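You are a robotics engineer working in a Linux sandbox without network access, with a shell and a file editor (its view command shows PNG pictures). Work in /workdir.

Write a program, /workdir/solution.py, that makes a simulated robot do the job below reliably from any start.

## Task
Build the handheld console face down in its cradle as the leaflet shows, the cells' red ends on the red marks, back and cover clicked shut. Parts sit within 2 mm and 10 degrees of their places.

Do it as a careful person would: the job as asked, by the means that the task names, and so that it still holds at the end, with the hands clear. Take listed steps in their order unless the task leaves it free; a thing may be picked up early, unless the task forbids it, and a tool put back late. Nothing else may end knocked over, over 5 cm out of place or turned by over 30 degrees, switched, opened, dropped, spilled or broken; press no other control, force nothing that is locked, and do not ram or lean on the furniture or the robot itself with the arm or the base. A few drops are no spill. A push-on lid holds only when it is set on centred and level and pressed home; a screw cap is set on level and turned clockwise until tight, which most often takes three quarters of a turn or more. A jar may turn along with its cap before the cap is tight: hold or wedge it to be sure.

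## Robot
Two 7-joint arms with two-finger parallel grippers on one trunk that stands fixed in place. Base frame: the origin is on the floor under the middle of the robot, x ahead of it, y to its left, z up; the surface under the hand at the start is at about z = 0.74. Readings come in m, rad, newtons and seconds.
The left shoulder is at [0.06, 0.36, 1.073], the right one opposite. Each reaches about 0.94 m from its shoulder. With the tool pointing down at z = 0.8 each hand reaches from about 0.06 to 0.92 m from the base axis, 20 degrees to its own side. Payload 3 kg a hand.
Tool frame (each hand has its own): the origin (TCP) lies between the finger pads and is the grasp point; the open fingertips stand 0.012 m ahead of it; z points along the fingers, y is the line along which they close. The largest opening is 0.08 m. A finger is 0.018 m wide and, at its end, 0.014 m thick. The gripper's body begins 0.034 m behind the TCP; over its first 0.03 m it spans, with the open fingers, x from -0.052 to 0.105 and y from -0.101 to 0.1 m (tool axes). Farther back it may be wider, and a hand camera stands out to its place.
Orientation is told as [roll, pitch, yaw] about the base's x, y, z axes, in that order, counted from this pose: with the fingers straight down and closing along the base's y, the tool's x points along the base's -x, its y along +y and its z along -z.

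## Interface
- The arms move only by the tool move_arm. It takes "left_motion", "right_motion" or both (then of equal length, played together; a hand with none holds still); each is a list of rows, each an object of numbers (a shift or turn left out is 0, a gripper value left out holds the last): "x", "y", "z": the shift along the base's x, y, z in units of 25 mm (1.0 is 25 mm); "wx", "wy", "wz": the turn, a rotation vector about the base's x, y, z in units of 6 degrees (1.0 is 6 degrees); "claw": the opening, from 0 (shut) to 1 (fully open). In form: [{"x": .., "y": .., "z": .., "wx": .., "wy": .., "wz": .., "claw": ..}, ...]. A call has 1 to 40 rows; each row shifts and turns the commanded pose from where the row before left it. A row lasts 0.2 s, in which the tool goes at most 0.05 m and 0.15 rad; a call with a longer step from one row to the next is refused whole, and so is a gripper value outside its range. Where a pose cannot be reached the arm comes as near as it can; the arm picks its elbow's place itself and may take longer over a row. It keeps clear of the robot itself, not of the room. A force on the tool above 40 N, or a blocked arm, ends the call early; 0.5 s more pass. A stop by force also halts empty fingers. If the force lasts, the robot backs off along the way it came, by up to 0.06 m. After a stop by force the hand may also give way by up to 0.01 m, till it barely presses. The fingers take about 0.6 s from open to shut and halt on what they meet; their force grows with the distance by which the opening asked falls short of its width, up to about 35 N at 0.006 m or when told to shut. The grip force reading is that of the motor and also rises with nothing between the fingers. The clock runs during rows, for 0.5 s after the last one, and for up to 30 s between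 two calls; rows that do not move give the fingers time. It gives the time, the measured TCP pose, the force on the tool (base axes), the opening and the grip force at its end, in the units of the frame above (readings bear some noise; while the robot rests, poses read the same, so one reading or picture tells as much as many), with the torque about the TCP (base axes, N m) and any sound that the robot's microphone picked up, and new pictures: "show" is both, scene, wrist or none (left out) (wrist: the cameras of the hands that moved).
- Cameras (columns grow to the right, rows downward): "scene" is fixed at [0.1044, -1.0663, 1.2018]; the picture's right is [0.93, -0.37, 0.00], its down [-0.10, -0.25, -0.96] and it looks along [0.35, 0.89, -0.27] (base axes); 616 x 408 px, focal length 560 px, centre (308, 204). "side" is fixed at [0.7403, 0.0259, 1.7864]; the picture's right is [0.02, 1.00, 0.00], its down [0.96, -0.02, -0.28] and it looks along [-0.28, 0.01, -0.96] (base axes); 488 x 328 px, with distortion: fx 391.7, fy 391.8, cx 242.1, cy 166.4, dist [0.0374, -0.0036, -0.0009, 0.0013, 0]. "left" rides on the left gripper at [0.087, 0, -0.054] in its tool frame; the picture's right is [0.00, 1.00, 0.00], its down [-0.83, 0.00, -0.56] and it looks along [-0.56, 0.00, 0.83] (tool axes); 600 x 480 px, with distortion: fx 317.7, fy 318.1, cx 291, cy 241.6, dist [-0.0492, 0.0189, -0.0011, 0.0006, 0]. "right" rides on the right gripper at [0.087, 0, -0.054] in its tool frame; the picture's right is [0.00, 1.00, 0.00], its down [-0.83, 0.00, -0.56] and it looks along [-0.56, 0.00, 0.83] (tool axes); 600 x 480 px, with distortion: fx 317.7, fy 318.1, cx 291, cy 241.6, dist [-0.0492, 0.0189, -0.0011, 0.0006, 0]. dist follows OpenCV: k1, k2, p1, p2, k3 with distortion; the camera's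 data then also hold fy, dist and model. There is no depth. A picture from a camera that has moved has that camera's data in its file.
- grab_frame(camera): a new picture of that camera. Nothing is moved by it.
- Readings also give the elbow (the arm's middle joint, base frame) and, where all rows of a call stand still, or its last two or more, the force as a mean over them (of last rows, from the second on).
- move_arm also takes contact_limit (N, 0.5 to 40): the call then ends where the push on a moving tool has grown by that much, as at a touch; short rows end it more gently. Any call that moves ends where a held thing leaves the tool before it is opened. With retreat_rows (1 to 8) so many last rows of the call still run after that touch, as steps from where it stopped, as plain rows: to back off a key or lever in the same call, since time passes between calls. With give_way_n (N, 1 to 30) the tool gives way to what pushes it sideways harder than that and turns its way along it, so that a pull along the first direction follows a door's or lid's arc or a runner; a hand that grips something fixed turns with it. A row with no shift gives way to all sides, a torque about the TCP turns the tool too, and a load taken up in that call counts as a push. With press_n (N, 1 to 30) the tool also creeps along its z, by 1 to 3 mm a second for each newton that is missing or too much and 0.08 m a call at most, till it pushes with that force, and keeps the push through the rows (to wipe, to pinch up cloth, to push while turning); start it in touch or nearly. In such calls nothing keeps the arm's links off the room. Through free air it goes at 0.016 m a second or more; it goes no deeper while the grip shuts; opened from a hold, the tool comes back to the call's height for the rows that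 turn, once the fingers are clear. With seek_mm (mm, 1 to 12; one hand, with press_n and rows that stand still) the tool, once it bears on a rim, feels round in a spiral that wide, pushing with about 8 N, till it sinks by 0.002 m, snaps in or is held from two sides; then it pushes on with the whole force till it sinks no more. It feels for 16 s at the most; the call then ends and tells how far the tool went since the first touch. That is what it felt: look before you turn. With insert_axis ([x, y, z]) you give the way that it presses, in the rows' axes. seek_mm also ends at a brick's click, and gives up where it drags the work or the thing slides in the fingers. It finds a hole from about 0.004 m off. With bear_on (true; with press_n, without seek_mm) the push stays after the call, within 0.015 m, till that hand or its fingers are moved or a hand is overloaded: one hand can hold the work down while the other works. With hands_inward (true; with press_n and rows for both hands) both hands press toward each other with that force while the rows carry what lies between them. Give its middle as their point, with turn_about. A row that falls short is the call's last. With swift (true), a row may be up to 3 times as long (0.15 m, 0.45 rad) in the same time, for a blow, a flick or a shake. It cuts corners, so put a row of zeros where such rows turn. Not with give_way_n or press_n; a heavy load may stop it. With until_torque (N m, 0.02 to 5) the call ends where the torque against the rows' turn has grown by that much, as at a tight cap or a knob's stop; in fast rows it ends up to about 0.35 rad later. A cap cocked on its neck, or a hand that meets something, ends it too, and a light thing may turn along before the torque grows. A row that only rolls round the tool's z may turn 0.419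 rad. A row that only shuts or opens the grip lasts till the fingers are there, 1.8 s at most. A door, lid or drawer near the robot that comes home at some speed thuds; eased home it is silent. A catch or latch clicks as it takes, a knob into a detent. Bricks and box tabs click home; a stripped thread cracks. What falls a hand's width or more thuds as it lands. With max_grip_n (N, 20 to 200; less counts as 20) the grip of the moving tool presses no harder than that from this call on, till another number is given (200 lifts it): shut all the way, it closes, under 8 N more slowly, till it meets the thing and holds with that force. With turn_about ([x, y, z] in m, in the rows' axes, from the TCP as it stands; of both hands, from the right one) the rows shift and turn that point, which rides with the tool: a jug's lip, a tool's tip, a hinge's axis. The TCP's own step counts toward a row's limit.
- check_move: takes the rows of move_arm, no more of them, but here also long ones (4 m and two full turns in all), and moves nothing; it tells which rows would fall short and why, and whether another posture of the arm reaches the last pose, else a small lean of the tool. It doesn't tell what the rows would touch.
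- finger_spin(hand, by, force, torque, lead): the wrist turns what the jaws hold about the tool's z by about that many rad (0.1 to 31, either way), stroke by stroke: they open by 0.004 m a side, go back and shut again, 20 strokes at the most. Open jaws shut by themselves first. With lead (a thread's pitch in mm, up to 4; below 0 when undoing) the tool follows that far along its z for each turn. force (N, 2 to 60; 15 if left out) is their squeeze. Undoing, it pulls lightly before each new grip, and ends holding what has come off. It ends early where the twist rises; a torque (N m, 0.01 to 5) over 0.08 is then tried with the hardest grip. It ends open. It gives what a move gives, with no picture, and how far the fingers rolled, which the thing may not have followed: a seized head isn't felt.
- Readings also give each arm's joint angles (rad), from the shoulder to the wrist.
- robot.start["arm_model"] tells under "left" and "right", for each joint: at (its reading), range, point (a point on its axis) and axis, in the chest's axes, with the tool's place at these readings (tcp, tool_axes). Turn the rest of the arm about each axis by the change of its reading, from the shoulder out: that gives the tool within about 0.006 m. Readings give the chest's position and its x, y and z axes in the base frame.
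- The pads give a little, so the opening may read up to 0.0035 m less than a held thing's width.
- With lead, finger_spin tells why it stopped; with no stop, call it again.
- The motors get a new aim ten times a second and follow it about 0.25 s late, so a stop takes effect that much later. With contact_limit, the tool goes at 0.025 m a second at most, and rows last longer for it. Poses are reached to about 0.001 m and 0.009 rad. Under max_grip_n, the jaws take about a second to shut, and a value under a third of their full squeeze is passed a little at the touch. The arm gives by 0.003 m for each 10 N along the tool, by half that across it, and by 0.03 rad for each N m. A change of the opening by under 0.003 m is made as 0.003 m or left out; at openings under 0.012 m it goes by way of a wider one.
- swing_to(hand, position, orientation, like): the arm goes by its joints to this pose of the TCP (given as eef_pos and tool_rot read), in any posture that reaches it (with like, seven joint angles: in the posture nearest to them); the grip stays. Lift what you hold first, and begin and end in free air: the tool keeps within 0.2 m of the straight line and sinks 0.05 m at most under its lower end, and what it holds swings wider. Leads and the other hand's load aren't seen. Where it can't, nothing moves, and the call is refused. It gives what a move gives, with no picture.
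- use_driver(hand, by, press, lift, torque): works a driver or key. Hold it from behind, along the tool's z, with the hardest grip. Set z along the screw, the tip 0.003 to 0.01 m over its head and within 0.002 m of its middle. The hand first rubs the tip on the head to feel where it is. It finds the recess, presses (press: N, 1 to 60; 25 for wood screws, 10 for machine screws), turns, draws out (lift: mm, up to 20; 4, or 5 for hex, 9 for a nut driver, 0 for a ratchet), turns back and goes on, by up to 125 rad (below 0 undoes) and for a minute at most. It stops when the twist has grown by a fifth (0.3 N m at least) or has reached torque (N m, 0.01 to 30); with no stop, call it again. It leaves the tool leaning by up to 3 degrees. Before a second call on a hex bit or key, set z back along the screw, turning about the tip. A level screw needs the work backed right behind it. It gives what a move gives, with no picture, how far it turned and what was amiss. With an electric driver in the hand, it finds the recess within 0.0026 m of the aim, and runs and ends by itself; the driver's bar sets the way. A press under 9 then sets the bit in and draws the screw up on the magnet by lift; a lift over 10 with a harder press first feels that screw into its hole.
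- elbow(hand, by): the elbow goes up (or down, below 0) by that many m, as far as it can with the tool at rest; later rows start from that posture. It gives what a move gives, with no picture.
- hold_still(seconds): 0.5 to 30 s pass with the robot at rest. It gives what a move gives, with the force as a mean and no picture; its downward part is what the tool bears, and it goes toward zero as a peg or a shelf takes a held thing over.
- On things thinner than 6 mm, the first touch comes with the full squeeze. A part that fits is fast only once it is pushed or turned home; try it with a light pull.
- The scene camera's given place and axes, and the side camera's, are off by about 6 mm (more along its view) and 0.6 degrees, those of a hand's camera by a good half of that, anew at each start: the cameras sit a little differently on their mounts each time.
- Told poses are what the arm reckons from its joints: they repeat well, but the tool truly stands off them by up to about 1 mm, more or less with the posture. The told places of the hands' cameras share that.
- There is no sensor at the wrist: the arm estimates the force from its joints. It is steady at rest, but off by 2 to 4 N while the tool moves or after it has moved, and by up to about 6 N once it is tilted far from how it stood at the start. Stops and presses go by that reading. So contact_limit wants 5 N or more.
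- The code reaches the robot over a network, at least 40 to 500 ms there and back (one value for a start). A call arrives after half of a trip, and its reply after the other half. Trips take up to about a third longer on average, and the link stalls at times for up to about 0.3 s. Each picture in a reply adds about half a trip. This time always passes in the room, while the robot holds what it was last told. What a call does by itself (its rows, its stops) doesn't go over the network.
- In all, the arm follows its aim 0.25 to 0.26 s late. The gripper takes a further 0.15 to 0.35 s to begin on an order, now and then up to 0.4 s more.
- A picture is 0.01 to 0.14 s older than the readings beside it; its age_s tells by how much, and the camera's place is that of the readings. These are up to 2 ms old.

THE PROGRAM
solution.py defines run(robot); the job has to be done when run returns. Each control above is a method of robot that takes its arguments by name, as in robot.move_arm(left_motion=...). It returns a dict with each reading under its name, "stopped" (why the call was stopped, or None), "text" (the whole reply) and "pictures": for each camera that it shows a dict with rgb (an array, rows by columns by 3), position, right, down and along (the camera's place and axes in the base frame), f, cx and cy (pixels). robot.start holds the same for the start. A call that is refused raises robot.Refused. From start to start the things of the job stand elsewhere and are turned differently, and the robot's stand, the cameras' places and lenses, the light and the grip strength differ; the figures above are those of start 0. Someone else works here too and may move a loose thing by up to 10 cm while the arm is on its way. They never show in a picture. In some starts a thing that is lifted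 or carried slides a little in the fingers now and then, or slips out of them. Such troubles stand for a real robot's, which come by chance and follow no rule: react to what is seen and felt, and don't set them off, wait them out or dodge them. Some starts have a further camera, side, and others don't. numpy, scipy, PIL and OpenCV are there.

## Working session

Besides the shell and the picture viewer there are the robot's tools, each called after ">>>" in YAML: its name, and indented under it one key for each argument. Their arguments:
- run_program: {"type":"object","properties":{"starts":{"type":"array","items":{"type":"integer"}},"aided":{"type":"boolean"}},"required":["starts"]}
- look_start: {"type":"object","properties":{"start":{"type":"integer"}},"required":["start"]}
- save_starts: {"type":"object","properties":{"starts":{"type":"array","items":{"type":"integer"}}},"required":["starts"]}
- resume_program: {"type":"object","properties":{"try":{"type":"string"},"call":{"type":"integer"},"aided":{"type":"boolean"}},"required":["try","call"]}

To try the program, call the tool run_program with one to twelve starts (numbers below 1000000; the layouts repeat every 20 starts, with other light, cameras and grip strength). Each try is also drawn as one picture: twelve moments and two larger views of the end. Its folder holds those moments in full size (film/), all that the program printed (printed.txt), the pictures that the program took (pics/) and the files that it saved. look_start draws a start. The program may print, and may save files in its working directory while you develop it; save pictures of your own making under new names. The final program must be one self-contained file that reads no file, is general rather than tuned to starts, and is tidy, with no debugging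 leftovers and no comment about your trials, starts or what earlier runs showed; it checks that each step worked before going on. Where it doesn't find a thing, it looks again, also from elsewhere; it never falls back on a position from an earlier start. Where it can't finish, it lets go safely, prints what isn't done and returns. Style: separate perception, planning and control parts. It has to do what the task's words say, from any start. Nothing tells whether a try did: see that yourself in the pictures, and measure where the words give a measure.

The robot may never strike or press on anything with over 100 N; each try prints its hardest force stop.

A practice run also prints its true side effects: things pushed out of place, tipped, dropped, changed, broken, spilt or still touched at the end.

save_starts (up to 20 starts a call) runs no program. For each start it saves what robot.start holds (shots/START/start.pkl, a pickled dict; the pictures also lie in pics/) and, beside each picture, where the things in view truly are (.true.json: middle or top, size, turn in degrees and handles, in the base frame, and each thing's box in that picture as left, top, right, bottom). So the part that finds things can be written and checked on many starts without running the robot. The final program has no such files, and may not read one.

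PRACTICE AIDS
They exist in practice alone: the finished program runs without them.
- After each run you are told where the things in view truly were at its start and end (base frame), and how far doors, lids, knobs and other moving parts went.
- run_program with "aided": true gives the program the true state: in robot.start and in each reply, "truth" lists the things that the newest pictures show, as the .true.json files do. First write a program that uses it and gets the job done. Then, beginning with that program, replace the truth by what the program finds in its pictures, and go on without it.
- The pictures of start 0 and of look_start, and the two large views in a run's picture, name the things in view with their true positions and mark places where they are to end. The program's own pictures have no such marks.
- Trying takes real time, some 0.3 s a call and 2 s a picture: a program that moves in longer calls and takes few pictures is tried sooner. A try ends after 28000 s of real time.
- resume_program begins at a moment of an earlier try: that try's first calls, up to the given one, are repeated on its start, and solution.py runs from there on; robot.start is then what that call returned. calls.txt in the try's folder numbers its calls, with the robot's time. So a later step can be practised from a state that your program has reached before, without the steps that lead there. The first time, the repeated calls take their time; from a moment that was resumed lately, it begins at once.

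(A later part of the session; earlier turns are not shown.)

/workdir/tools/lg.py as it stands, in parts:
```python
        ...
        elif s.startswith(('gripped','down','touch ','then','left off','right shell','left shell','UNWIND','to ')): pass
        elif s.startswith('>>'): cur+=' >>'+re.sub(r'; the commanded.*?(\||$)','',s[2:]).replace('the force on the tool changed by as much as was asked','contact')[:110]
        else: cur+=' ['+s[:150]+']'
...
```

>>> run_program:
  starts: [48,50,51,56,57,58,59,41]
  aided: true

```text
start 48: the program ran to its end; ended at 1597 s after 404 calls; force stops 0; side effects: none; picture: runs/027_start48/film.png
truly, at the start (base frame, m): cross key middle [0.443, -0.073, 0.751], turned -87.0 degrees; round key middle [0.565, 0.132, 0.759], turned -105.0 degrees; round key middle [0.528, -0.02, 0.759], turned 158.0 degrees; start key strip middle [0.48, -0.331, 0.744], turned -41.0 degrees; shoulder key middle [0.428, 0.137, 0.745], turned -82.0 degrees; shoulder key middle [0.585, -0.18, 0.759], turned -172.0 degrees; rubber pad middle [0.622, -0.139, 0.764], turned -90.0 degrees; rubber pad middle [0.622, -0.239, 0.764], turned -90.0 degrees; screen module middle [0.707, -0.149, 0.764], turned -90.0 degrees; loudspeaker middle [0.72, -0.296, 0.758], turned 81.0 degrees; circuit board middle [0.592, 0.271, 0.767], turned -90.0 degrees; back shell middle [0.706, 0.362, 0.765], turned 104.0 degrees; penlight cell middle [0.496, 0.216, 0.766], turned -90.0 degrees; penlight cell middle [0.496, 0.126, 0.766], turned -90.0 degrees; cell cover middle [0.579, 0.41, 0.759], turned -7.0 degrees; phono plug middle [0.599, -0.435, 0.746], turned -90.0 degrees
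truly, at the end (base frame, m): cross key middle [0.641, -0.013, 0.763], turned -90.0 degrees; start key strip middle [0.48, -0.331, 0.744], turned -41.0 degrees; shoulder key middle [0.676, 0.094, 0.768], turned -90.0 degrees; shoulder key middle [0.675, -0.013, 0.768], turned -89.0 degrees; rubber pad middle [0.622, -0.139, 0.764], turned -90.0 degrees; rubber pad middle [0.622, -0.239, 0.764], turned -90.0 degrees; screen module middle [0.707, -0.149, 0.764], turned -90.0 degrees; loudspeaker middle [0.72, -0.296, 0.758], turned 81.0 degrees; circuit board middle [0.592, 0.271, 0.767], turned -90.0 degrees; back shell middle [0.706, 0.362, 0.765], turned 104.0 degrees; penlight cell middle [0.496, 0.216, 0.766], turned -90.0 degrees; penlight cell middle [0.496, 0.126, 0.766], turned -90.0 degrees; cell cover middle [0.579, 0.41, 0.759], turned -7.0 degrees; patch lead middle [0.505, 0.533, 0.743]; patch lead middle [0.506, -0.525, 0.743]; patch lead middle [0.505, -0.456, 0.743]
Stopped: could not seat the start key strip: no grasp was found. Not fitted: start key strip, loudspeaker, screen, teal pad, purple pad, circuit board, back shell, near cell, far cell, cover.
5 parts, t 1596.5 setbacks 17

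start 50: the program ran to its end; ended at 2577 s after 771 calls; force stops 0; side effects: none; picture: runs/027_start50/film.png
truly, at the start (base frame, m): cross key middle [0.475, -0.257, 0.759], turned -127.0 degrees; round key middle [0.417, 0.038, 0.759], turned 170.0 degrees; round key middle [0.49, 0.038, 0.759], turned -70.0 degrees; start key strip middle [0.516, -0.028, 0.759], turned -124.0 degrees; shoulder key middle [0.558, -0.297, 0.745], turned -3.0 degrees; shoulder key middle [0.394, -0.064, 0.744], turned 89.0 degrees; rubber pad middle [0.572, -0.089, 0.764], turned -90.0 degrees; rubber pad middle [0.572, -0.189, 0.764], turned -90.0 degrees; screen module middle [0.657, -0.099, 0.764], turned -90.0 degrees; loudspeaker middle [0.707, -0.279, 0.744], turned -9.0 degrees; circuit board middle [0.542, 0.321, 0.767], turned -90.0 degrees; back shell middle [0.647, 0.321, 0.765], turned -90.0 degrees; penlight cell middle [0.446, 0.266, 0.766], turned -90.0 degrees; penlight cell middle [0.446, 0.176, 0.766], turned -90.0 degrees; cell cover middle [0.438, 0.394, 0.763], turned 83.0 degrees; front shell middle [0.587, 0.091, 0.77], turned -90.0 degrees
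truly, at the end (base frame, m): cross key middle [0.591, 0.037, 0.763], turned -90.0 degrees; start key strip middle [0.561, 0.091, 0.763], turned -90.0 degrees; shoulder key middle [0.626, 0.145, 0.768], turned -90.0 degrees; shoulder key middle [0.626, 0.037, 0.768], turned -90.0 degrees; rubber pad middle [0.572, -0.089, 0.764], turned -90.0 degrees; rubber pad middle [0.572, -0.189, 0.764], turned -90.0 degrees; screen module middle [0.657, -0.099, 0.764], turned -90.0 degrees; loudspeaker middle [0.484, 0.024, 0.758], turned -125.0 degrees; circuit board middle [0.542, 0.321, 0.767], turned -90.0 degrees; back shell middle [0.647, 0.321, 0.765], turned -90.0 degrees; penlight cell middle [0.446, 0.266, 0.766], turned -90.0 degrees; penlight cell middle [0.446, 0.176, 0.766], turned -90.0 degrees; cell cover middle [0.438, 0.394, 0.763], turned 83.0 degrees; patch lead middle [0.455, -0.475, 0.743]; patch lead middle [0.455, 0.583, 0.743]; patch lead middle [0.455, -0.406, 0.743]
Stopped: could not seat the loudspeaker: dropped. Not fitted: loudspeaker, screen, teal pad, purple pad, circuit board, back shell, near cell, far cell, cover.
6 parts, t 2577.2 setbacks 6

start 51: the program ran to its end; ended at 2435 s after 634 calls; force stops 0; side effects: none; picture: runs/027_start51/film.png
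truly, at the start (base frame, m): cross key middle [0.577, -0.154, 0.759], turned -109.0 degrees; round key middle [0.65, -0.151, 0.759], turned 29.0 degrees; round key middle [0.565, -0.097, 0.759], turned 14.0 degrees; start key strip middle [0.547, -0.343, 0.744], turned -90.0 degrees; shoulder key middle [0.565, 0.034, 0.759], turned -104.0 degrees; shoulder key middle [0.664, -0.321, 0.759], turned 37.0 degrees; rubber pad middle [0.722, -0.239, 0.764], turned -90.0 degrees; rubber pad middle [0.722, -0.339, 0.764], turned -90.0 degrees; screen module middle [0.807, -0.249, 0.764], turned -90.0 degrees; loudspeaker middle [0.773, -0.184, 0.758], turned -65.0 degrees; circuit board middle [0.692, 0.171, 0.767], turned -90.0 degrees; back shell middle [0.825, 0.233, 0.765], turned 158.0 degrees; penlight cell middle [0.596, 0.116, 0.766], turned -90.0 degrees; penlight cell middle [0.596, 0.026, 0.766], turned -90.0 degrees; cell cover middle [0.54, 0.206, 0.759], turned 115.0 degrees; patch lead middle [0.605, -0.556, 0.743]
truly, at the end (base frame, m): cross key middle [0.741, -0.113, 0.763], turned -90.0 degrees; round key middle [0.748, 0.004, 0.763], turned 34.0 degrees; round key middle [0.735, -0.012, 0.763], turned 8.0 degrees; start key strip middle [0.547, -0.343, 0.744], turned -90.0 degrees; shoulder key middle [0.776, -0.005, 0.768], turned -90.0 degrees; shoulder key middle [0.712, -0.101, 0.768], turned 53.0 degrees; rubber pad middle [0.722, -0.239, 0.764], turned -90.0 degrees; rubber pad middle [0.722, -0.339, 0.764], turned -90.0 degrees; screen module middle [0.807, -0.249, 0.764], turned -90.0 degrees; loudspeaker middle [0.773, -0.184, 0.758], turned -65.0 degrees; circuit board middle [0.692, 0.171, 0.767], turned -90.0 degrees; back shell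 middle [0.825, 0.233, 0.765], turned 158.0 degrees; penlight cell middle [0.596, 0.116, 0.766], turned -90.0 degrees; penlight cell middle [0.598, 0.037, 0.765], turned -81.0 degrees; cell cover middle [0.54, 0.206, 0.759], turned 115.0 degrees; patch lead middle [0.606, 0.501, 0.743]
Stopped: the right shoulder key was not found. Not fitted: right shoulder key, start key strip, loudspeaker, screen, teal pad, purple pad, circuit board, back shell, near cell, far cell, cover.
4 parts, t 2435.2 setbacks 6

start 56: the program ran to its end; ended at 2020 s after 798 calls; force stops 0; side effects: none; picture: runs/027_start56/film.png
truly, at the start (base frame, m): cross key middle [0.571, -0.296, 0.759], turned -28.0 degrees; round key middle [0.624, -0.191, 0.759], turned 133.0 degrees; round key middle [0.553, 0.01, 0.759], turned 123.0 degrees; start key strip middle [0.663, -0.207, 0.759], turned -117.0 degrees; shoulder key middle [0.659, 0.023, 0.759], turned -72.0 degrees; shoulder key middle [0.626, -0.056, 0.759], turned -82.0 degrees; rubber pad middle [0.722, -0.139, 0.764], turned -90.0 degrees; rubber pad middle [0.722, -0.239, 0.764], turned -90.0 degrees; screen module middle [0.807, -0.149, 0.764], turned -90.0 degrees; loudspeaker middle [0.813, -0.329, 0.744], turned 14.0 degrees; circuit board middle [0.692, 0.271, 0.767], turned -90.0 degrees; back shell middle [0.821, 0.326, 0.765], turned -4.0 degrees; penlight cell middle [0.596, 0.216, 0.766], turned -90.0 degrees; penlight cell middle [0.596, 0.126, 0.766], turned -90.0 degrees; cell cover middle [0.678, 0.396, 0.763], turned 35.0 degrees; patch lead middle [0.605, -0.456, 0.743]
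truly, at the end (base frame, m): cross key middle [0.741, -0.013, 0.763], turned 0.0 degrees; start key strip middle [0.71, 0.041, 0.763], turned -90.0 degrees; shoulder key middle [0.776, 0.094, 0.768], turned -90.0 degrees; shoulder key middle [0.775, -0.013, 0.768], turned -90.0 degrees; rubber pad middle [0.741, -0.013, 0.77], turned -90.0 degrees; rubber pad middle [0.741, 0.095, 0.77], turned -89.0 degrees; screen module middle [0.745, 0.041, 0.766], turned -90.0 degrees; circuit board middle [0.737, 0.041, 0.778], turned -90.0 degrees; back shell middle [0.737, 0.041, 0.786], turned -90.0 degrees; penlight cell middle [0.728, 0.041, 0.793], turned 90.0 degrees; penlight cell middle [0.746, 0.041, 0.793], turned -90.0 degrees; cell cover middle [0.737, 0.041, 0.795], turned 90.0 degrees; patch lead middle [0.605, 0.533, 0.743]; patch lead middle [0.606, -0.525, 0.743]; patch lead middle [0.605, -0.456, 0.743]; power plug middle [0.699, 0.512, 0.746], turned -90.0 degrees
The console is built.
15 parts, t 2020.5 setbacks 13

start 57: the program ran to its end; ended at 1111 s after 281 calls; force stops 0; side effects: none; picture: runs/027_start57/film.png
truly, at the start (base frame, m): cross key middle [0.506, -0.028, 0.759], turned 140.0 degrees; round key middle [0.465, 0.309, 0.759], turned -32.0 degrees; round key middle [0.459, 0.279, 0.759], turned 55.0 degrees; start key strip middle [0.509, -0.21, 0.759], turned -57.0 degrees; shoulder key middle [0.512, 0.124, 0.759], turned -46.0 degrees; shoulder key middle [0.435, -0.275, 0.744], turned 175.0 degrees; rubber pad middle [0.622, -0.089, 0.764], turned -90.0 degrees; rubber pad middle [0.622, -0.189, 0.764], turned -90.0 degrees; screen module middle [0.707, -0.099, 0.764], turned -90.0 degrees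; loudspeaker middle [0.623, -0.265, 0.758], turned 52.0 degrees; circuit board middle [0.592, 0.321, 0.767], turned -90.0 degrees; back shell middle [0.697, 0.321, 0.765], turned -90.0 degrees; penlight cell middle [0.496, 0.266, 0.766], turned -90.0 degrees; penlight cell middle [0.496, 0.176, 0.766], turned -90.0 degrees; cell cover middle [0.473, 0.365, 0.763], turned 167.0 degrees; phono plug middle [0.599, -0.385, 0.746], turned -90.0 degrees
truly, at the end (base frame, m): cross key middle [0.641, 0.038, 0.763], turned -179.0 degrees; round key middle [0.648, 0.154, 0.763], turned -30.0 degrees; round key middle [0.635, 0.138, 0.763], turned 42.0 degrees; start key strip middle [0.609, 0.091, 0.768], turned -90.0 degrees; shoulder key middle [0.676, 0.037, 0.768], turned -89.0 degrees; shoulder key middle [0.675, 0.146, 0.768], turned -90.0 degrees; rubber pad middle [0.622, -0.089, 0.764], turned -90.0 degrees; rubber pad middle [0.622, -0.189, 0.764], turned -90.0 degrees; screen module middle [0.707, -0.099, 0.764], turned -90.0 degrees; loudspeaker middle [0.623, -0.265, 0.758], turned 52.0 degrees; circuit board middle [0.592, 0.321, 0.767], turned -90.0 degrees; back shell middle [0.697, 0.321, 0.765], turned -90.0 degrees; penlight cell middle [0.496, 0.266, 0.766], turned -90.0 degrees; penlight cell middle [0.496, 0.176, 0.766], turned -90.0 degrees; cell cover middle [0.473, 0.365, 0.763], turned 167.0 degrees; patch lead middle [0.506, -0.475, 0.743]
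Stopped: could not seat the start key strip: no grasp was found. Not fitted: start key strip, loudspeaker, screen, teal pad, purple pad, circuit board, back shell, near cell, far cell, cover.
5 parts, t 1110.6 setbacks 10

start 58: the program ran to its end; ended at 2688 s after 756 calls; force stops 0; side effects: none; picture: runs/027_start58/film.png
truly, at the start (base frame, m): cross key middle [0.445, -0.191, 0.752], turned -2.0 degrees; round key middle [0.565, -0.127, 0.759], turned -167.0 degrees; round key middle [0.466, -0.264, 0.759], turned 93.0 degrees; start key strip middle [0.526, -0.222, 0.759], turned 150.0 degrees; shoulder key middle [0.438, -0.079, 0.748], turned 173.0 degrees; shoulder key middle [0.534, -0.259, 0.759], turned -32.0 degrees; rubber pad middle [0.622, -0.089, 0.764], turned -90.0 degrees; rubber pad middle [0.622, -0.189, 0.764], turned -90.0 degrees; screen module middle [0.707, -0.099, 0.764], turned -90.0 degrees; loudspeaker middle [0.65, -0.286, 0.748], turned 171.0 degrees; circuit board middle [0.592, 0.321, 0.767], turned -90.0 degrees; back shell middle [0.736, 0.409, 0.765], turned 58.0 degrees; penlight cell middle [0.496, 0.266, 0.766], turned -90.0 degrees; penlight cell middle [0.496, 0.176, 0.766], turned -90.0 degrees; cell cover middle [0.443, 0.449, 0.756], turned -126.0 degrees; front shell middle [0.637, 0.091, 0.77], turned -90.0 degrees
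truly, at the end (base frame, m): cross key middle [0.641, 0.038, 0.763], turned 0.0 degrees; start key strip middle [0.526, -0.222, 0.759], turned 150.0 degrees; shoulder key middle [0.661, 0.141, 0.769], turned -87.0 degrees; shoulder key middle [0.676, 0.145, 0.768], turned -90.0 degrees; rubber pad middle [0.622, -0.089, 0.764], turned -90.0 degrees; rubber pad middle [0.622, -0.189, 0.764], turned -90.0 degrees; screen module middle [0.707, -0.099, 0.764], turned -90.0 degrees; loudspeaker middle [0.65, -0.286, 0.748], turned 171.0 degrees; circuit board middle [0.592, 0.321, 0.767], turned -90.0 degrees; back shell middle [0.736, 0.409, 0.765], turned 58.0 degrees; penlight cell middle [0.496, 0.266, 0.766], turned -90.0 degrees; penlight cell middle [0.496, 0.176, 0.766], turned -90.0 degrees; cell cover middle [0.443, 0.449, 0.756], turned -126.0 degrees; patch lead middle [0.506, -0.475, 0.743]; patch lead middle [0.505, 0.583, 0.743]; patch lead middle [0.505, -0.406, 0.743]
Stopped: the right shoulder key was not found. Not fitted: right shoulder key, start key strip, loudspeaker, screen, teal pad, purple pad, circuit board, back shell, near cell, far cell, cover.
4 parts, t 2688.0 setbacks 9

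start 59: the program ran to its end; ended at 734 s after 116 calls; force stops 0; side effects: none; picture: runs/027_start59/film.png
truly, at the start (base frame, m): cross key middle [0.481, -0.192, 0.759], turned -146.0 degrees; round key middle [0.467, 0.064, 0.759], turned 150.0 degrees; round key middle [0.563, -0.166, 0.759], turned -40.0 degrees; start key strip middle [0.568, -0.059, 0.759], turned -118.0 degrees; shoulder key middle [0.579, -0.275, 0.759], turned -3.0 degrees; shoulder key middle [0.512, -0.364, 0.759], turned 88.0 degrees; rubber pad middle [0.622, -0.239, 0.764], turned -90.0 degrees; rubber pad middle [0.622, -0.339, 0.764], turned -90.0 degrees; screen module middle [0.707, -0.249, 0.764], turned -90.0 degrees; loudspeaker middle [0.617, -0.174, 0.758], turned -154.0 degrees; circuit board middle [0.592, 0.171, 0.767], turned -90.0 degrees; back shell middle [0.697, 0.171, 0.765], turned -90.0 degrees; penlight cell middle [0.496, 0.116, 0.766], turned -90.0 degrees; penlight cell middle [0.496, 0.026, 0.766], turned -90.0 degrees; cell cover middle [0.452, 0.281, 0.762], turned 138.0 degrees; front shell middle [0.637, -0.059, 0.77], turned -90.0 degrees
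truly, at the end (base frame, m): cross key middle [0.481, -0.192, 0.759], turned -146.0 degrees; round key middle [0.467, 0.064, 0.759], turned 150.0 degrees; round key middle [0.589, -0.134, 0.76], turned -13.0 degrees; start key strip middle [0.568, -0.059, 0.759], turned -118.0 degrees; shoulder key middle [0.579, -0.275, 0.759], turned -3.0 degrees; shoulder key middle [0.512, -0.364, 0.759], turned 88.0 degrees; rubber pad middle [0.622, -0.239, 0.764], turned -90.0 degrees; rubber pad middle [0.622, -0.339, 0.764], turned -90.0 degrees; screen module middle [0.707, -0.249, 0.764], turned -90.0 degrees; loudspeaker middle [0.617, -0.174, 0.758], turned -154.0 degrees; circuit board middle [0.592, 0.171, 0.767], turned -90.0 degrees; back shell middle [0.697, 0.171, 0.765], turned -90.0 degrees; penlight cell middle [0.496, 0.116, 0.766], turned -90.0 degrees; penlight cell middle [0.496, 0.026, 0.766], turned -90.0 degrees; cell cover middle [0.452, 0.281, 0.762], turned 138.0 degrees; patch lead middle [0.506, 0.501, 0.743]
Stopped: could not seat the blue key: no grasp was found. Not fitted: blue key, red key, cross key, left shoulder key, right shoulder key, start key strip, loudspeaker, screen, teal pad, purple pad, circuit board, back shell, near cell, far cell, cover.
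0 parts, t 733.8 setbacks 13

start 41: the program ran to its end; ended at 1086 s after 318 calls; force stops 0; side effects: none; picture: runs/027_start41/film.png
truly, at the start (base frame, m): cross key middle [0.512, -0.396, 0.759], turned -168.0 degrees; round key middle [0.616, -0.04, 0.759], turned 13.0 degrees; round key middle [0.571, -0.392, 0.759], turned 82.0 degrees; start key strip middle [0.607, -0.149, 0.759], turned 141.0 degrees; shoulder key middle [0.599, -0.104, 0.759], turned 80.0 degrees; shoulder key middle [0.57, -0.304, 0.759], turned 51.0 degrees; rubber pad middle [0.672, -0.239, 0.764], turned -90.0 degrees; rubber pad middle [0.672, -0.339, 0.764], turned -90.0 degrees; screen module middle [0.757, -0.249, 0.764], turned -90.0 degrees; loudspeaker middle [0.831, -0.359, 0.744], turned 104.0 degrees; circuit board middle [0.642, 0.171, 0.767], turned -90.0 degrees; back shell middle [0.779, 0.232, 0.765], turned 13.0 degrees; penlight cell middle [0.546, 0.116, 0.766], turned -90.0 degrees; penlight cell middle [0.546, 0.026, 0.766], turned -90.0 degrees; cell cover middle [0.517, 0.274, 0.763], turned -117.0 degrees; front shell middle [0.687, -0.059, 0.77], turned -90.0 degrees
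truly, at the end (base frame, m): cross key middle [0.692, -0.118, 0.772], turned -174.0 degrees; round key middle [0.685, -0.013, 0.763], turned -106.0 degrees; start key strip middle [0.607, -0.149, 0.759], turned 141.0 degrees; shoulder key middle [0.599, -0.104, 0.759], turned 80.0 degrees; shoulder key middle [0.57, -0.304, 0.759], turned 51.0 degrees; rubber pad middle [0.672, -0.239, 0.764], turned -90.0 degrees; rubber pad middle [0.672, -0.339, 0.764], turned -90.0 degrees; screen module middle [0.757, -0.249, 0.764], turned -90.0 degrees; loudspeaker middle [0.831, -0.359, 0.744], turned 104.0 degrees; circuit board middle [0.642, 0.171, 0.767], turned -90.0 degrees; back shell middle [0.779, 0.232, 0.765], turned 13.0 degrees; penlight cell middle [0.546, 0.116, 0.766], turned -90.0 degrees; penlight cell middle [0.546, 0.026, 0.766], turned -90.0 degrees; cell cover middle [0.517, 0.274, 0.763], turned -117.0 degrees; patch lead middle [0.556, 0.501, 0.743]; patch lead middle [0.555, -0.556, 0.743]
Stopped: the cross key was not found. Not fitted: cross key, left shoulder key, right shoulder key, start key strip, loudspeaker, screen, teal pad, purple pad, circuit board, back shell, near cell, far cell, cover.
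2 parts, t 1086.4 setbacks 4
```

```bash
cd /workdir; Q=1 python3 tools/lg.py 027 | grep -E "==|DROP|SETB|resc" | sed 's/\[SETBACK dropped\] //g; s/SETBACK //g; s/\[nothing at[^]]*\]\]/N/g; s/\[lost from sight at[^]]*\]\]/L/g; s/no grasp was found/NOGRASP/g; s/the force on the tool//; s/>> stopped in row [0-9]* ([a-z]* hand): //g' | cut -c1-560
```

```text
== 027_start41
148.5 BLUE KEY: L N SEATR 0>0 d3.7 [DROP [-20. -51.  32.]] seen(-16,3,7 t76 s0.39 w1.1) [NOGRASP] seen(-16,3,7 t76 s0.42 w1.5) rescR 29>29 d0.0 NOBOX seen(-154,-7,-2 t76 s0.49 w2.1) restR 28>48 d0.0 SEATR 0>0 d3.7 ok
468.7 RED KEY: SEATR 0>0 d9.0 [DROP [-54.  27.  33.]] restR 0>0 d0.0 SEATR 0>0 d9.0 ok
611.0 CROSS KEY: SEATR 0>0 d9.0 [DROP [ -0. -64.  32.]] CHECK(0.1,0.1,0.2|1,-1,-0|0.20) seen(-92,-44,-3 t90 s0.19 w-1.4) N N seen(-122,-242,-1 t90 s0.10 w-1.5) seen(-143,179,8 t52 s0.26 w-2.2) seen(-137,92,6 t41 s0.09 w-3.1) seen(-81,-45,0 t90 s0.09 w-2.2) N seen(-141,96,4 t0 s0.05 w-3.2) seen(-141,186,2 t0 s0.08 w-3.0) seen(-123,-241,-0 t90 s0.10 w-1.9) N seen(-94,-45,-0 t90 s0.14 w-1.6) N seen(-121,-240,0 t90 s0.15 w-1.4) seen(-134,88,4 t53 s0.12 w-3.5) seen(-137,179,8 t51 s0.25 w-2.7) N
== 027_start48
246.5 CROSS KEY: seen(-190,-113,-12 t51 s0.57 w2.3) restR 51>0 d0.0 [SHORT right [432.2 -75.5 770.5] [-0.65 -2.01 10.81  0.04  0.07 -0.42] 101 [2.04, 1.26, -0.997, 2.658, -0.072, -0.574, -1.524]] [the fingers met something on their way down] seen(-189,-113,-12 t51 s0.51 w2.0) restR 33>18 d0.0 SEATR 0>0 d9.0 ok
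378.9 LEFT SHOU: SEATR 0>0 d4.0 [DROP [ 16. -13.  32.]] seen(19,-12,3 t124 s0.37 w0.2) N seen(-208,96,-10 t180 s0.55 w3.4) restR 24>48 d0.0 seen(-134,-19,-1 t90 s0.47 w2.8) restR 42>30 d0.0 seen(-131,-20,4 t180 s0.55 w3.4) [cannot follow right] restL 54>30 d0.0 seen(-133,-14,-1 t90 s0.42 w1.9) restR 30>42 d1.0 SEATR 0>0 d4.0 ok
694.5 RIGHT SHO: N N seen(-145,181,12 t130 s0.33 w-0.5) L restR 0>0 d0.0 tight LIFT[0.0, 0.25, -0.65, 0.0, -0.46, 0.16, 0.2] SEATR 0>0 d0.0 REF[-1.13, 0.9, -0.0, -0.0, -0.0, 0.08, 0.01] [the part is not where it was] SEATR 0>0 d0.0 [DROP [-43. -85.  33.]] SEATL 0>0 d0.0 ok
991.1 START KEY: seen(-152,-368,-17 t75 s0.51 w1.6) [NOGRASP] seen(-153,-368,-17 t74 s0.53 w1.5) [NOGRASP] seen(-152,-368,-17 t75 s0.55 w1.8) [NOGRASP] seen(-152,-368,-17 t74 s0.54 w1.9) [NOGRASP] seen(-153,-368,-17 t74 s0.55 w1.8) [NOGRASP] seen(-152,-368,-17 t74 s0.54 w1.9) [NOGRASP] seen(-152,-368,-18 t74 s0.54 w1.9) [NOGRASP] seen(-152,-368,-17 t74 s0.53 w1.9) [NOGRASP] seen(-153,-368,-17 t75 s0.52 w1.5) [NOGRASP] seen(-152,-368,-17 t74 s0.53 w1.8) [NOGRASP] seen(-152,-368,-17 t74 s0.52 w1.6) [NOGRASP] seen(-152,-368,-17 t74 s0.54 w1.8) [NOGRASP] see
== 027_start50
359.7 LEFT SHOU: SEATR 0>0 d4.0 [DROP [ 28. -15.  28.]] seen(23,-21,7 t90 s0.45 w2.1) restR 6>6 d0.0 seen(-122,-25,-2 t90 s0.48 w2.6) restR 24>42 d0.2 SEATR 0>0 d4.0 ok
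572.4 RIGHT SHO: seen(-199,-154,-15 t93 s0.53 w2.9) restR 15>30 d0.0 seen(-151,-100,-1 t90 s0.47 w2.4) restR 48>30 d0.0 SEATR 0>0 d0.0 [DROP [ 26. -57.  33.]] CHECK(0.1,-0.0,6.2|0,-3,0|0.15) seen(17,-26,7 t95 s0.30 w0.0) N seen(-145,180,12 t130 s0.37 w-0.1) [SHORT right [438.2 226.5 843.4] [-0.35  3.1  -1.1   1.95 -0.81 -1.48] -2 [1.197, 1.115, -0.202, 0.894, -0.161, 1.588, -0.613]] seen(-144,89,15 t140 s0.36 w-0.2) seen(112,-371,-23 t61 s0.11 w-2.2) seen(-40,464,-14 t90 s0.33 w-0.0) seen(26,-20,9 t85 s0.38 w0.3) restR 11>48 d0.0 tight REF[0.3, 0.02, 0.0
1667.0 START KEY: SEATR 0>0 d9.5 [DROP [-35. -21.  32.]] CHECK(0.2,0.5,-0.2|-1,0,-1|0.13) seen(-26,-24,8 t67 s0.46 w1.8) rescR 17>17 d0.0 tight seen(-113,-62,-4 t75 s0.44 w1.8) restL 15>48 d0.0 SEATL 0>0 d9.5 ok
1918.4 LOUDSPEAK: restR 0>0 d0.0 SEATR 0>0 d5.7 [DROP [-37.  28.  33.]] seen(-61,28,2 t180 s0.61 w3.3) restR 24>48 d0.0 seen(-112,-28,2 t180 s0.65 w4.1) restR 36>48 d0.0 seen(-115,-37,2 t180 s0.71 w4.4) restR 36>48 d0.0 seen(-116,-47,2 t180 s0.71 w4.3) restR 36>48 d0.0 seen(-116,-50,2 t180 s0.71 w4.6) restR 36>48 d0.0 seen(-115,-57,2 t180 s0.74 w4.3) restR 36>48 d0.0 seen(-104,-66,2 t180 s0.71 w4.5) restR 36>48 d0.0 LIFT[-0.01, 0.01, -1.21, -0.45, 0.15, 0.33, 0.23] seen(-107,-68,2 t180 s0.80 w4.7) restR 36>48 d0.0 seen(-107,-67,2 t180 s0.68 w4.5) restR 3
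== 027_start51
272.4 CROSS KEY: SEATR 0>0 d9.0 HOVER[-0.66, -0.32, -0.87, 1.82, 0.56, -0.7, 0.3] [the part has slid in the fingers] SEATR 0>0 d9.0 ok
373.6 LEFT SHOU: restL 48>48 d0.0 tight SEATL 10>10 d2.4 [DROP [-42.  18.  32.]] seen(-71,23,-6 t0 s0.41 w1.8) restL 0>0 d0.0 SEATL 10>10 d2.4 ok
587.2 RIGHT SHO: restR 0>0 d0.0 SEATR 0>0 d0.0 [DROP [-38. -43.  32.]] seen(-26,-43,5 t27 s0.22 w-1.0) N seen(-187,-282,-11 t90 s0.11 w-0.8) seen(-140,182,11 t90 s0.40 w0.2) seen(-139,90,15 t134 s0.31 w-0.7) N seen(-20,-45,10 t100 s0.35 w-0.4) seen(38,-119,-12 t81 s0.11 w-2.1) N seen(-145,180,14 t136 s0.33 w-0.7) N seen(-144,90,14 t137 s0.32 w-0.7) seen(-20,-45,9 t90 s0.33 w0.0) [NOGRASP] seen(-19,-44,11 t105 s0.32 w-0.6) seen(-12,-178,-41 t44 s0.00 w-0.8) L seen(-140,182,12 t90 s0.34 w-0.3) seen(-147,90,12 t120 s0.40 w0.1) N seen(-30,-39,9 t90 s0.34 w-0
== 027_start56
326.8 LEFT SHOU: seen(-78,-18,-6 t0 s0.41 w2.1) SEATL 5>5 d3.2 [DROP [39. 54. 32.]] ok
383.1 RIGHT SHO: SEATR 5>5 d0.4 [DROP [-36. -76.  33.]] SEATR 5>5 d0.4 ok
493.5 START KEY: SEATR 0>0 d9.5 [DROP [-30. -11.  32.]] CHECK(0.1,0.2,-0.0|-1,-4,4|0.12) rescR 0>0 d0.0 tight SEATR 0>0 d9.5 ok
644.8 LOUDSPEAK: restR 0>0 d0.0 SEATL 0>0 d5.7 [DROP [-30.  46.  34.]] CHECK(0.3,0.4,-0.1|-2,-1,-0|0.13) seen(-31,47,10 t32 s0.48 w2.5) restL 21>12 d0.0 SEATL 0>0 d5.7 ok
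832.2 SCREEN: SEATR 0>0 d3.1 [DROP [  49. -127.   32.]] restR 0>0 d0.0 the held thing left the tool [the part did not get where it should] SEATL 0>0 d3.1 HOVER[-0.57, -0.1, 0.74, -0.15, -0.44, -0.05, 0.48] [the part has slid in the fingers] SEATL 0>0 d3.1 ok
1017.8 TEAL PAD: restR 0>0 d0.6 SEATL 0>0 d6.0 [DROP [-25.  16.  31.]] seen(-24,16,15 t19 s0.55 w3.2) restR 19>0 d0.6 SEATL 0>0 d6.0 settle13(0.3,-0.6,-0.2) CHECK(-0.1,0.3,2.2|-4,-2,1|0.56) ok
1245.6 PURPLE PA: SEATR 0>0 d6.8 LIFT[0.02, -0.04, -0.09, 0.79, -0.26, -0.28, 0.23] [DROP [ -1. -84.  30.]] seen(-1,-84,14 t30 s0.51 w4.4) restR 30>0 d0.6 SEATR 0>0 d6.8 ok
1381.5 CIRCUIT B: SEATL 0>0 d0.0 [DROP [-17.  87.  31.]] seen(-17,87,14 t15 s0.60 w3.9) SEATL 15>0 d0.0 ok
1487.9 BACK SHEL: SEATL 0>0 d0.0 [DROP [15. 45. 51.]] seen(15,45,11 t10 s0.52 w4.5) SEATL 10>0 d0.0 CHECK(-0.2,0.1,1.3|-0,-0,0|0.50) contact >> heard: snap CHECK(0.2,0.3,-1.0|0,0,0|0.55)
1641.7 NEAR CELL: SEATL 0>0 d5.6 HOVER[0.96, 0.24, 1.46, -0.93, -0.01, 0.11, 0.54] [the part has slid in the fingers] SEATL 0>0 d5.6 CHECK(-0.0,0.1,7.2|0,0,-0|0.46) contact >> heard: snap CHECK(-0.1,0.0,1.1|-0,-0,-0|0.41)
1861.6 COVER: SEATL 0>0 d0.0 [DROP [-5. 29. 53.]] seen(-3,32,34 t14 s0.43 w0.4) SEATL 14>0 d0.0 CHECK(-0.4,0.1,1.6|-0,-0,0|0.39) >> heard: snap ok
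== 027_start57
502.9 START KEY: SEATL 0>0 d9.5 CHECK(0.5,-0.3,6.2|0,-1,0|0.19) seen(-26,-0,3 t22 s0.57 w2.1) CHECK(0.4,-0.5,5.9|-0,-3,-0|0.19) seen(-26,-0,3 t24 s0.53 w1.8) CHECK(0.7,-0.4,5.4|1,-2,0|0.19) seen(-26,-0,3 t24 s0.56 w1.9) [NOGRASP] seen(-26,-0,3 t25 s0.52 w1.8) [NOGRASP] seen(-26,-0,3 t25 s0.56 w2.0) [NOGRASP] seen(-26,-0,3 t22 s0.56 w2.0) [NOGRASP] seen(-26,-0,3 t23 s0.56 w2.1) [NOGRASP] seen(-26,-0,3 t24 s0.56 w2.1) [NOGRASP] seen(-26,-0,3 t23 s0.56 w2.1) [NOGRASP] seen(-26,-0,3 t24 s0.55 w2.1) [NOGRASP] seen(-26,-0,3 t24 s0.56 w2.1) [NOGRASP] seen(-26,-
== 027_start58
139.2 BLUE KEY: L N SEATL 0>0 d3.7 [DROP [-6. 38. 32.]] CHECK(1.0,-0.8,-1.1|-1,-3,0|0.18) SEATL 0>0 d8.1 ok
312.6 RED KEY: SEATL 0>0 d9.0 [DROP [10. 62. 19.]] CHECK(0.9,-1.4,-0.7|-7,-4,-0|0.23) seen(20,56,11 t99 s0.35 w0.2) N seen(-142,68,3 t0 s0.22 w-1.4) seen(-143,158,4 t0 s0.20 w-1.3) seen(96,299,-3 t0 s0.16 w-1.4) seen(101,339,8 t0 s0.16 w-1.8) seen(20,56,10 t90 s0.30 w0.8) N seen(-136,69,7 t61 s0.20 w-2.2) seen(-141,161,7 t90 s0.17 w-1.9) seen(97,298,-4 t0 s0.12 w-2.0) seen(101,338,-4 t0 s0.09 w-2.2) seen(20,56,11 t90 s0.28 w0.4) [NOGRASP] seen(20,56,12 t100 s0.30 w0.2) N seen(-143,68,4 t0 s0.21 w-1.4) seen(-137,158,6 t49 s0.27 w-1.6) seen(98,297,-4 t0 s0
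1812.1 CROSS KEY: seen(-187,-282,-11 t65 s0.42 w1.7) restL 53>12 d0.0 SEATL 0>0 d9.0 [DROP [-39. -93.  33.]] seen(-39,-88,1 t42 s0.51 w1.9) restL 15>30 d0.0 the held thing left the tool [the part did not get where it should] SEATL 0>0 d9.0 ok
1996.1 LEFT SHOU: seen(-200,-176,-12 t92 s0.54 w1.8) restL 17>0 d0.0 REF[0.2, -0.01, 0.0, 0.0, -0.0, -0.17, 0.33] seen(-130,-104,-0 t93 s0.53 w2.6) restR 27>42 d0.2 REF[0.35, -2.53, -0.01, -0.0, 0.0, -0.7, 0.39] seen(-112,-89,-6 t0 s0.40 w1.8) SEATL 0>0 d4.0 the held thing left the tool [DROP [25. 42. 31.]] CHECK(-0.1,-0.2,2.4|-0,-6,1|0.15) seen(20,50,10 t112 s0.40 w0.5) N SEATL 0>0 d9.2 ok
2216.7 RIGHT SHO: seen(19,-373,-21 t90 s0.13 w-1.5) N N N seen(20,49,11 t111 s0.40 w0.8) [NOGRASP] L seen(21,-379,-17 t103 s0.09 w-2.1) N seen(-148,90,10 t92 s0.33 w-0.6) N seen(21,50,9 t90 s0.32 w0.6) N seen(20,-373,-19 t90 s0.11 w-1.9) N seen(-137,94,14 t137 s0.27 w-1.3) N seen(22,50,11 t90 s0.27 w0.1) N seen(12,-378,-20 t68 s0.05 w-2.8) seen(-144,179,13 t135 s0.30 w-1.1) N N
== 027_start59
133.1 BLUE KEY: SEATR 0>0 d3.7 [DROP [-40. -34.  32.]] seen(-46,-70,-2 t76 s0.44 w1.1) [NOGRASP] seen(-47,-70,-2 t75 s0.42 w1.4) [NOGRASP] seen(-46,-70,-2 t75 s0.47 w1.4) [NOGRASP] seen(-47,-70,-3 t73 s0.43 w1.4) [NOGRASP] seen(-46,-70,-1 t77 s0.41 w1.1) [NOGRASP] seen(-47,-70,-2 t76 s0.41 w1.1) [NOGRASP] seen(-47,-70,-2 t75 s0.48 w1.4) [NOGRASP] seen(-47,-71,-2 t75 s0.42 w1.4) [NOGRASP] seen(-47,-70,-2 t74 s0.43 w1.1) [NOGRASP] seen(-47,-70,-2 t76 s0.44 w1.5) [NOGRASP] seen(-47,-70,-2 t76 s0.47 w1.8) [NOGRASP] seen(-47,-70,-2 t76 s0.48 w1.6) [NOGRASP]
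```

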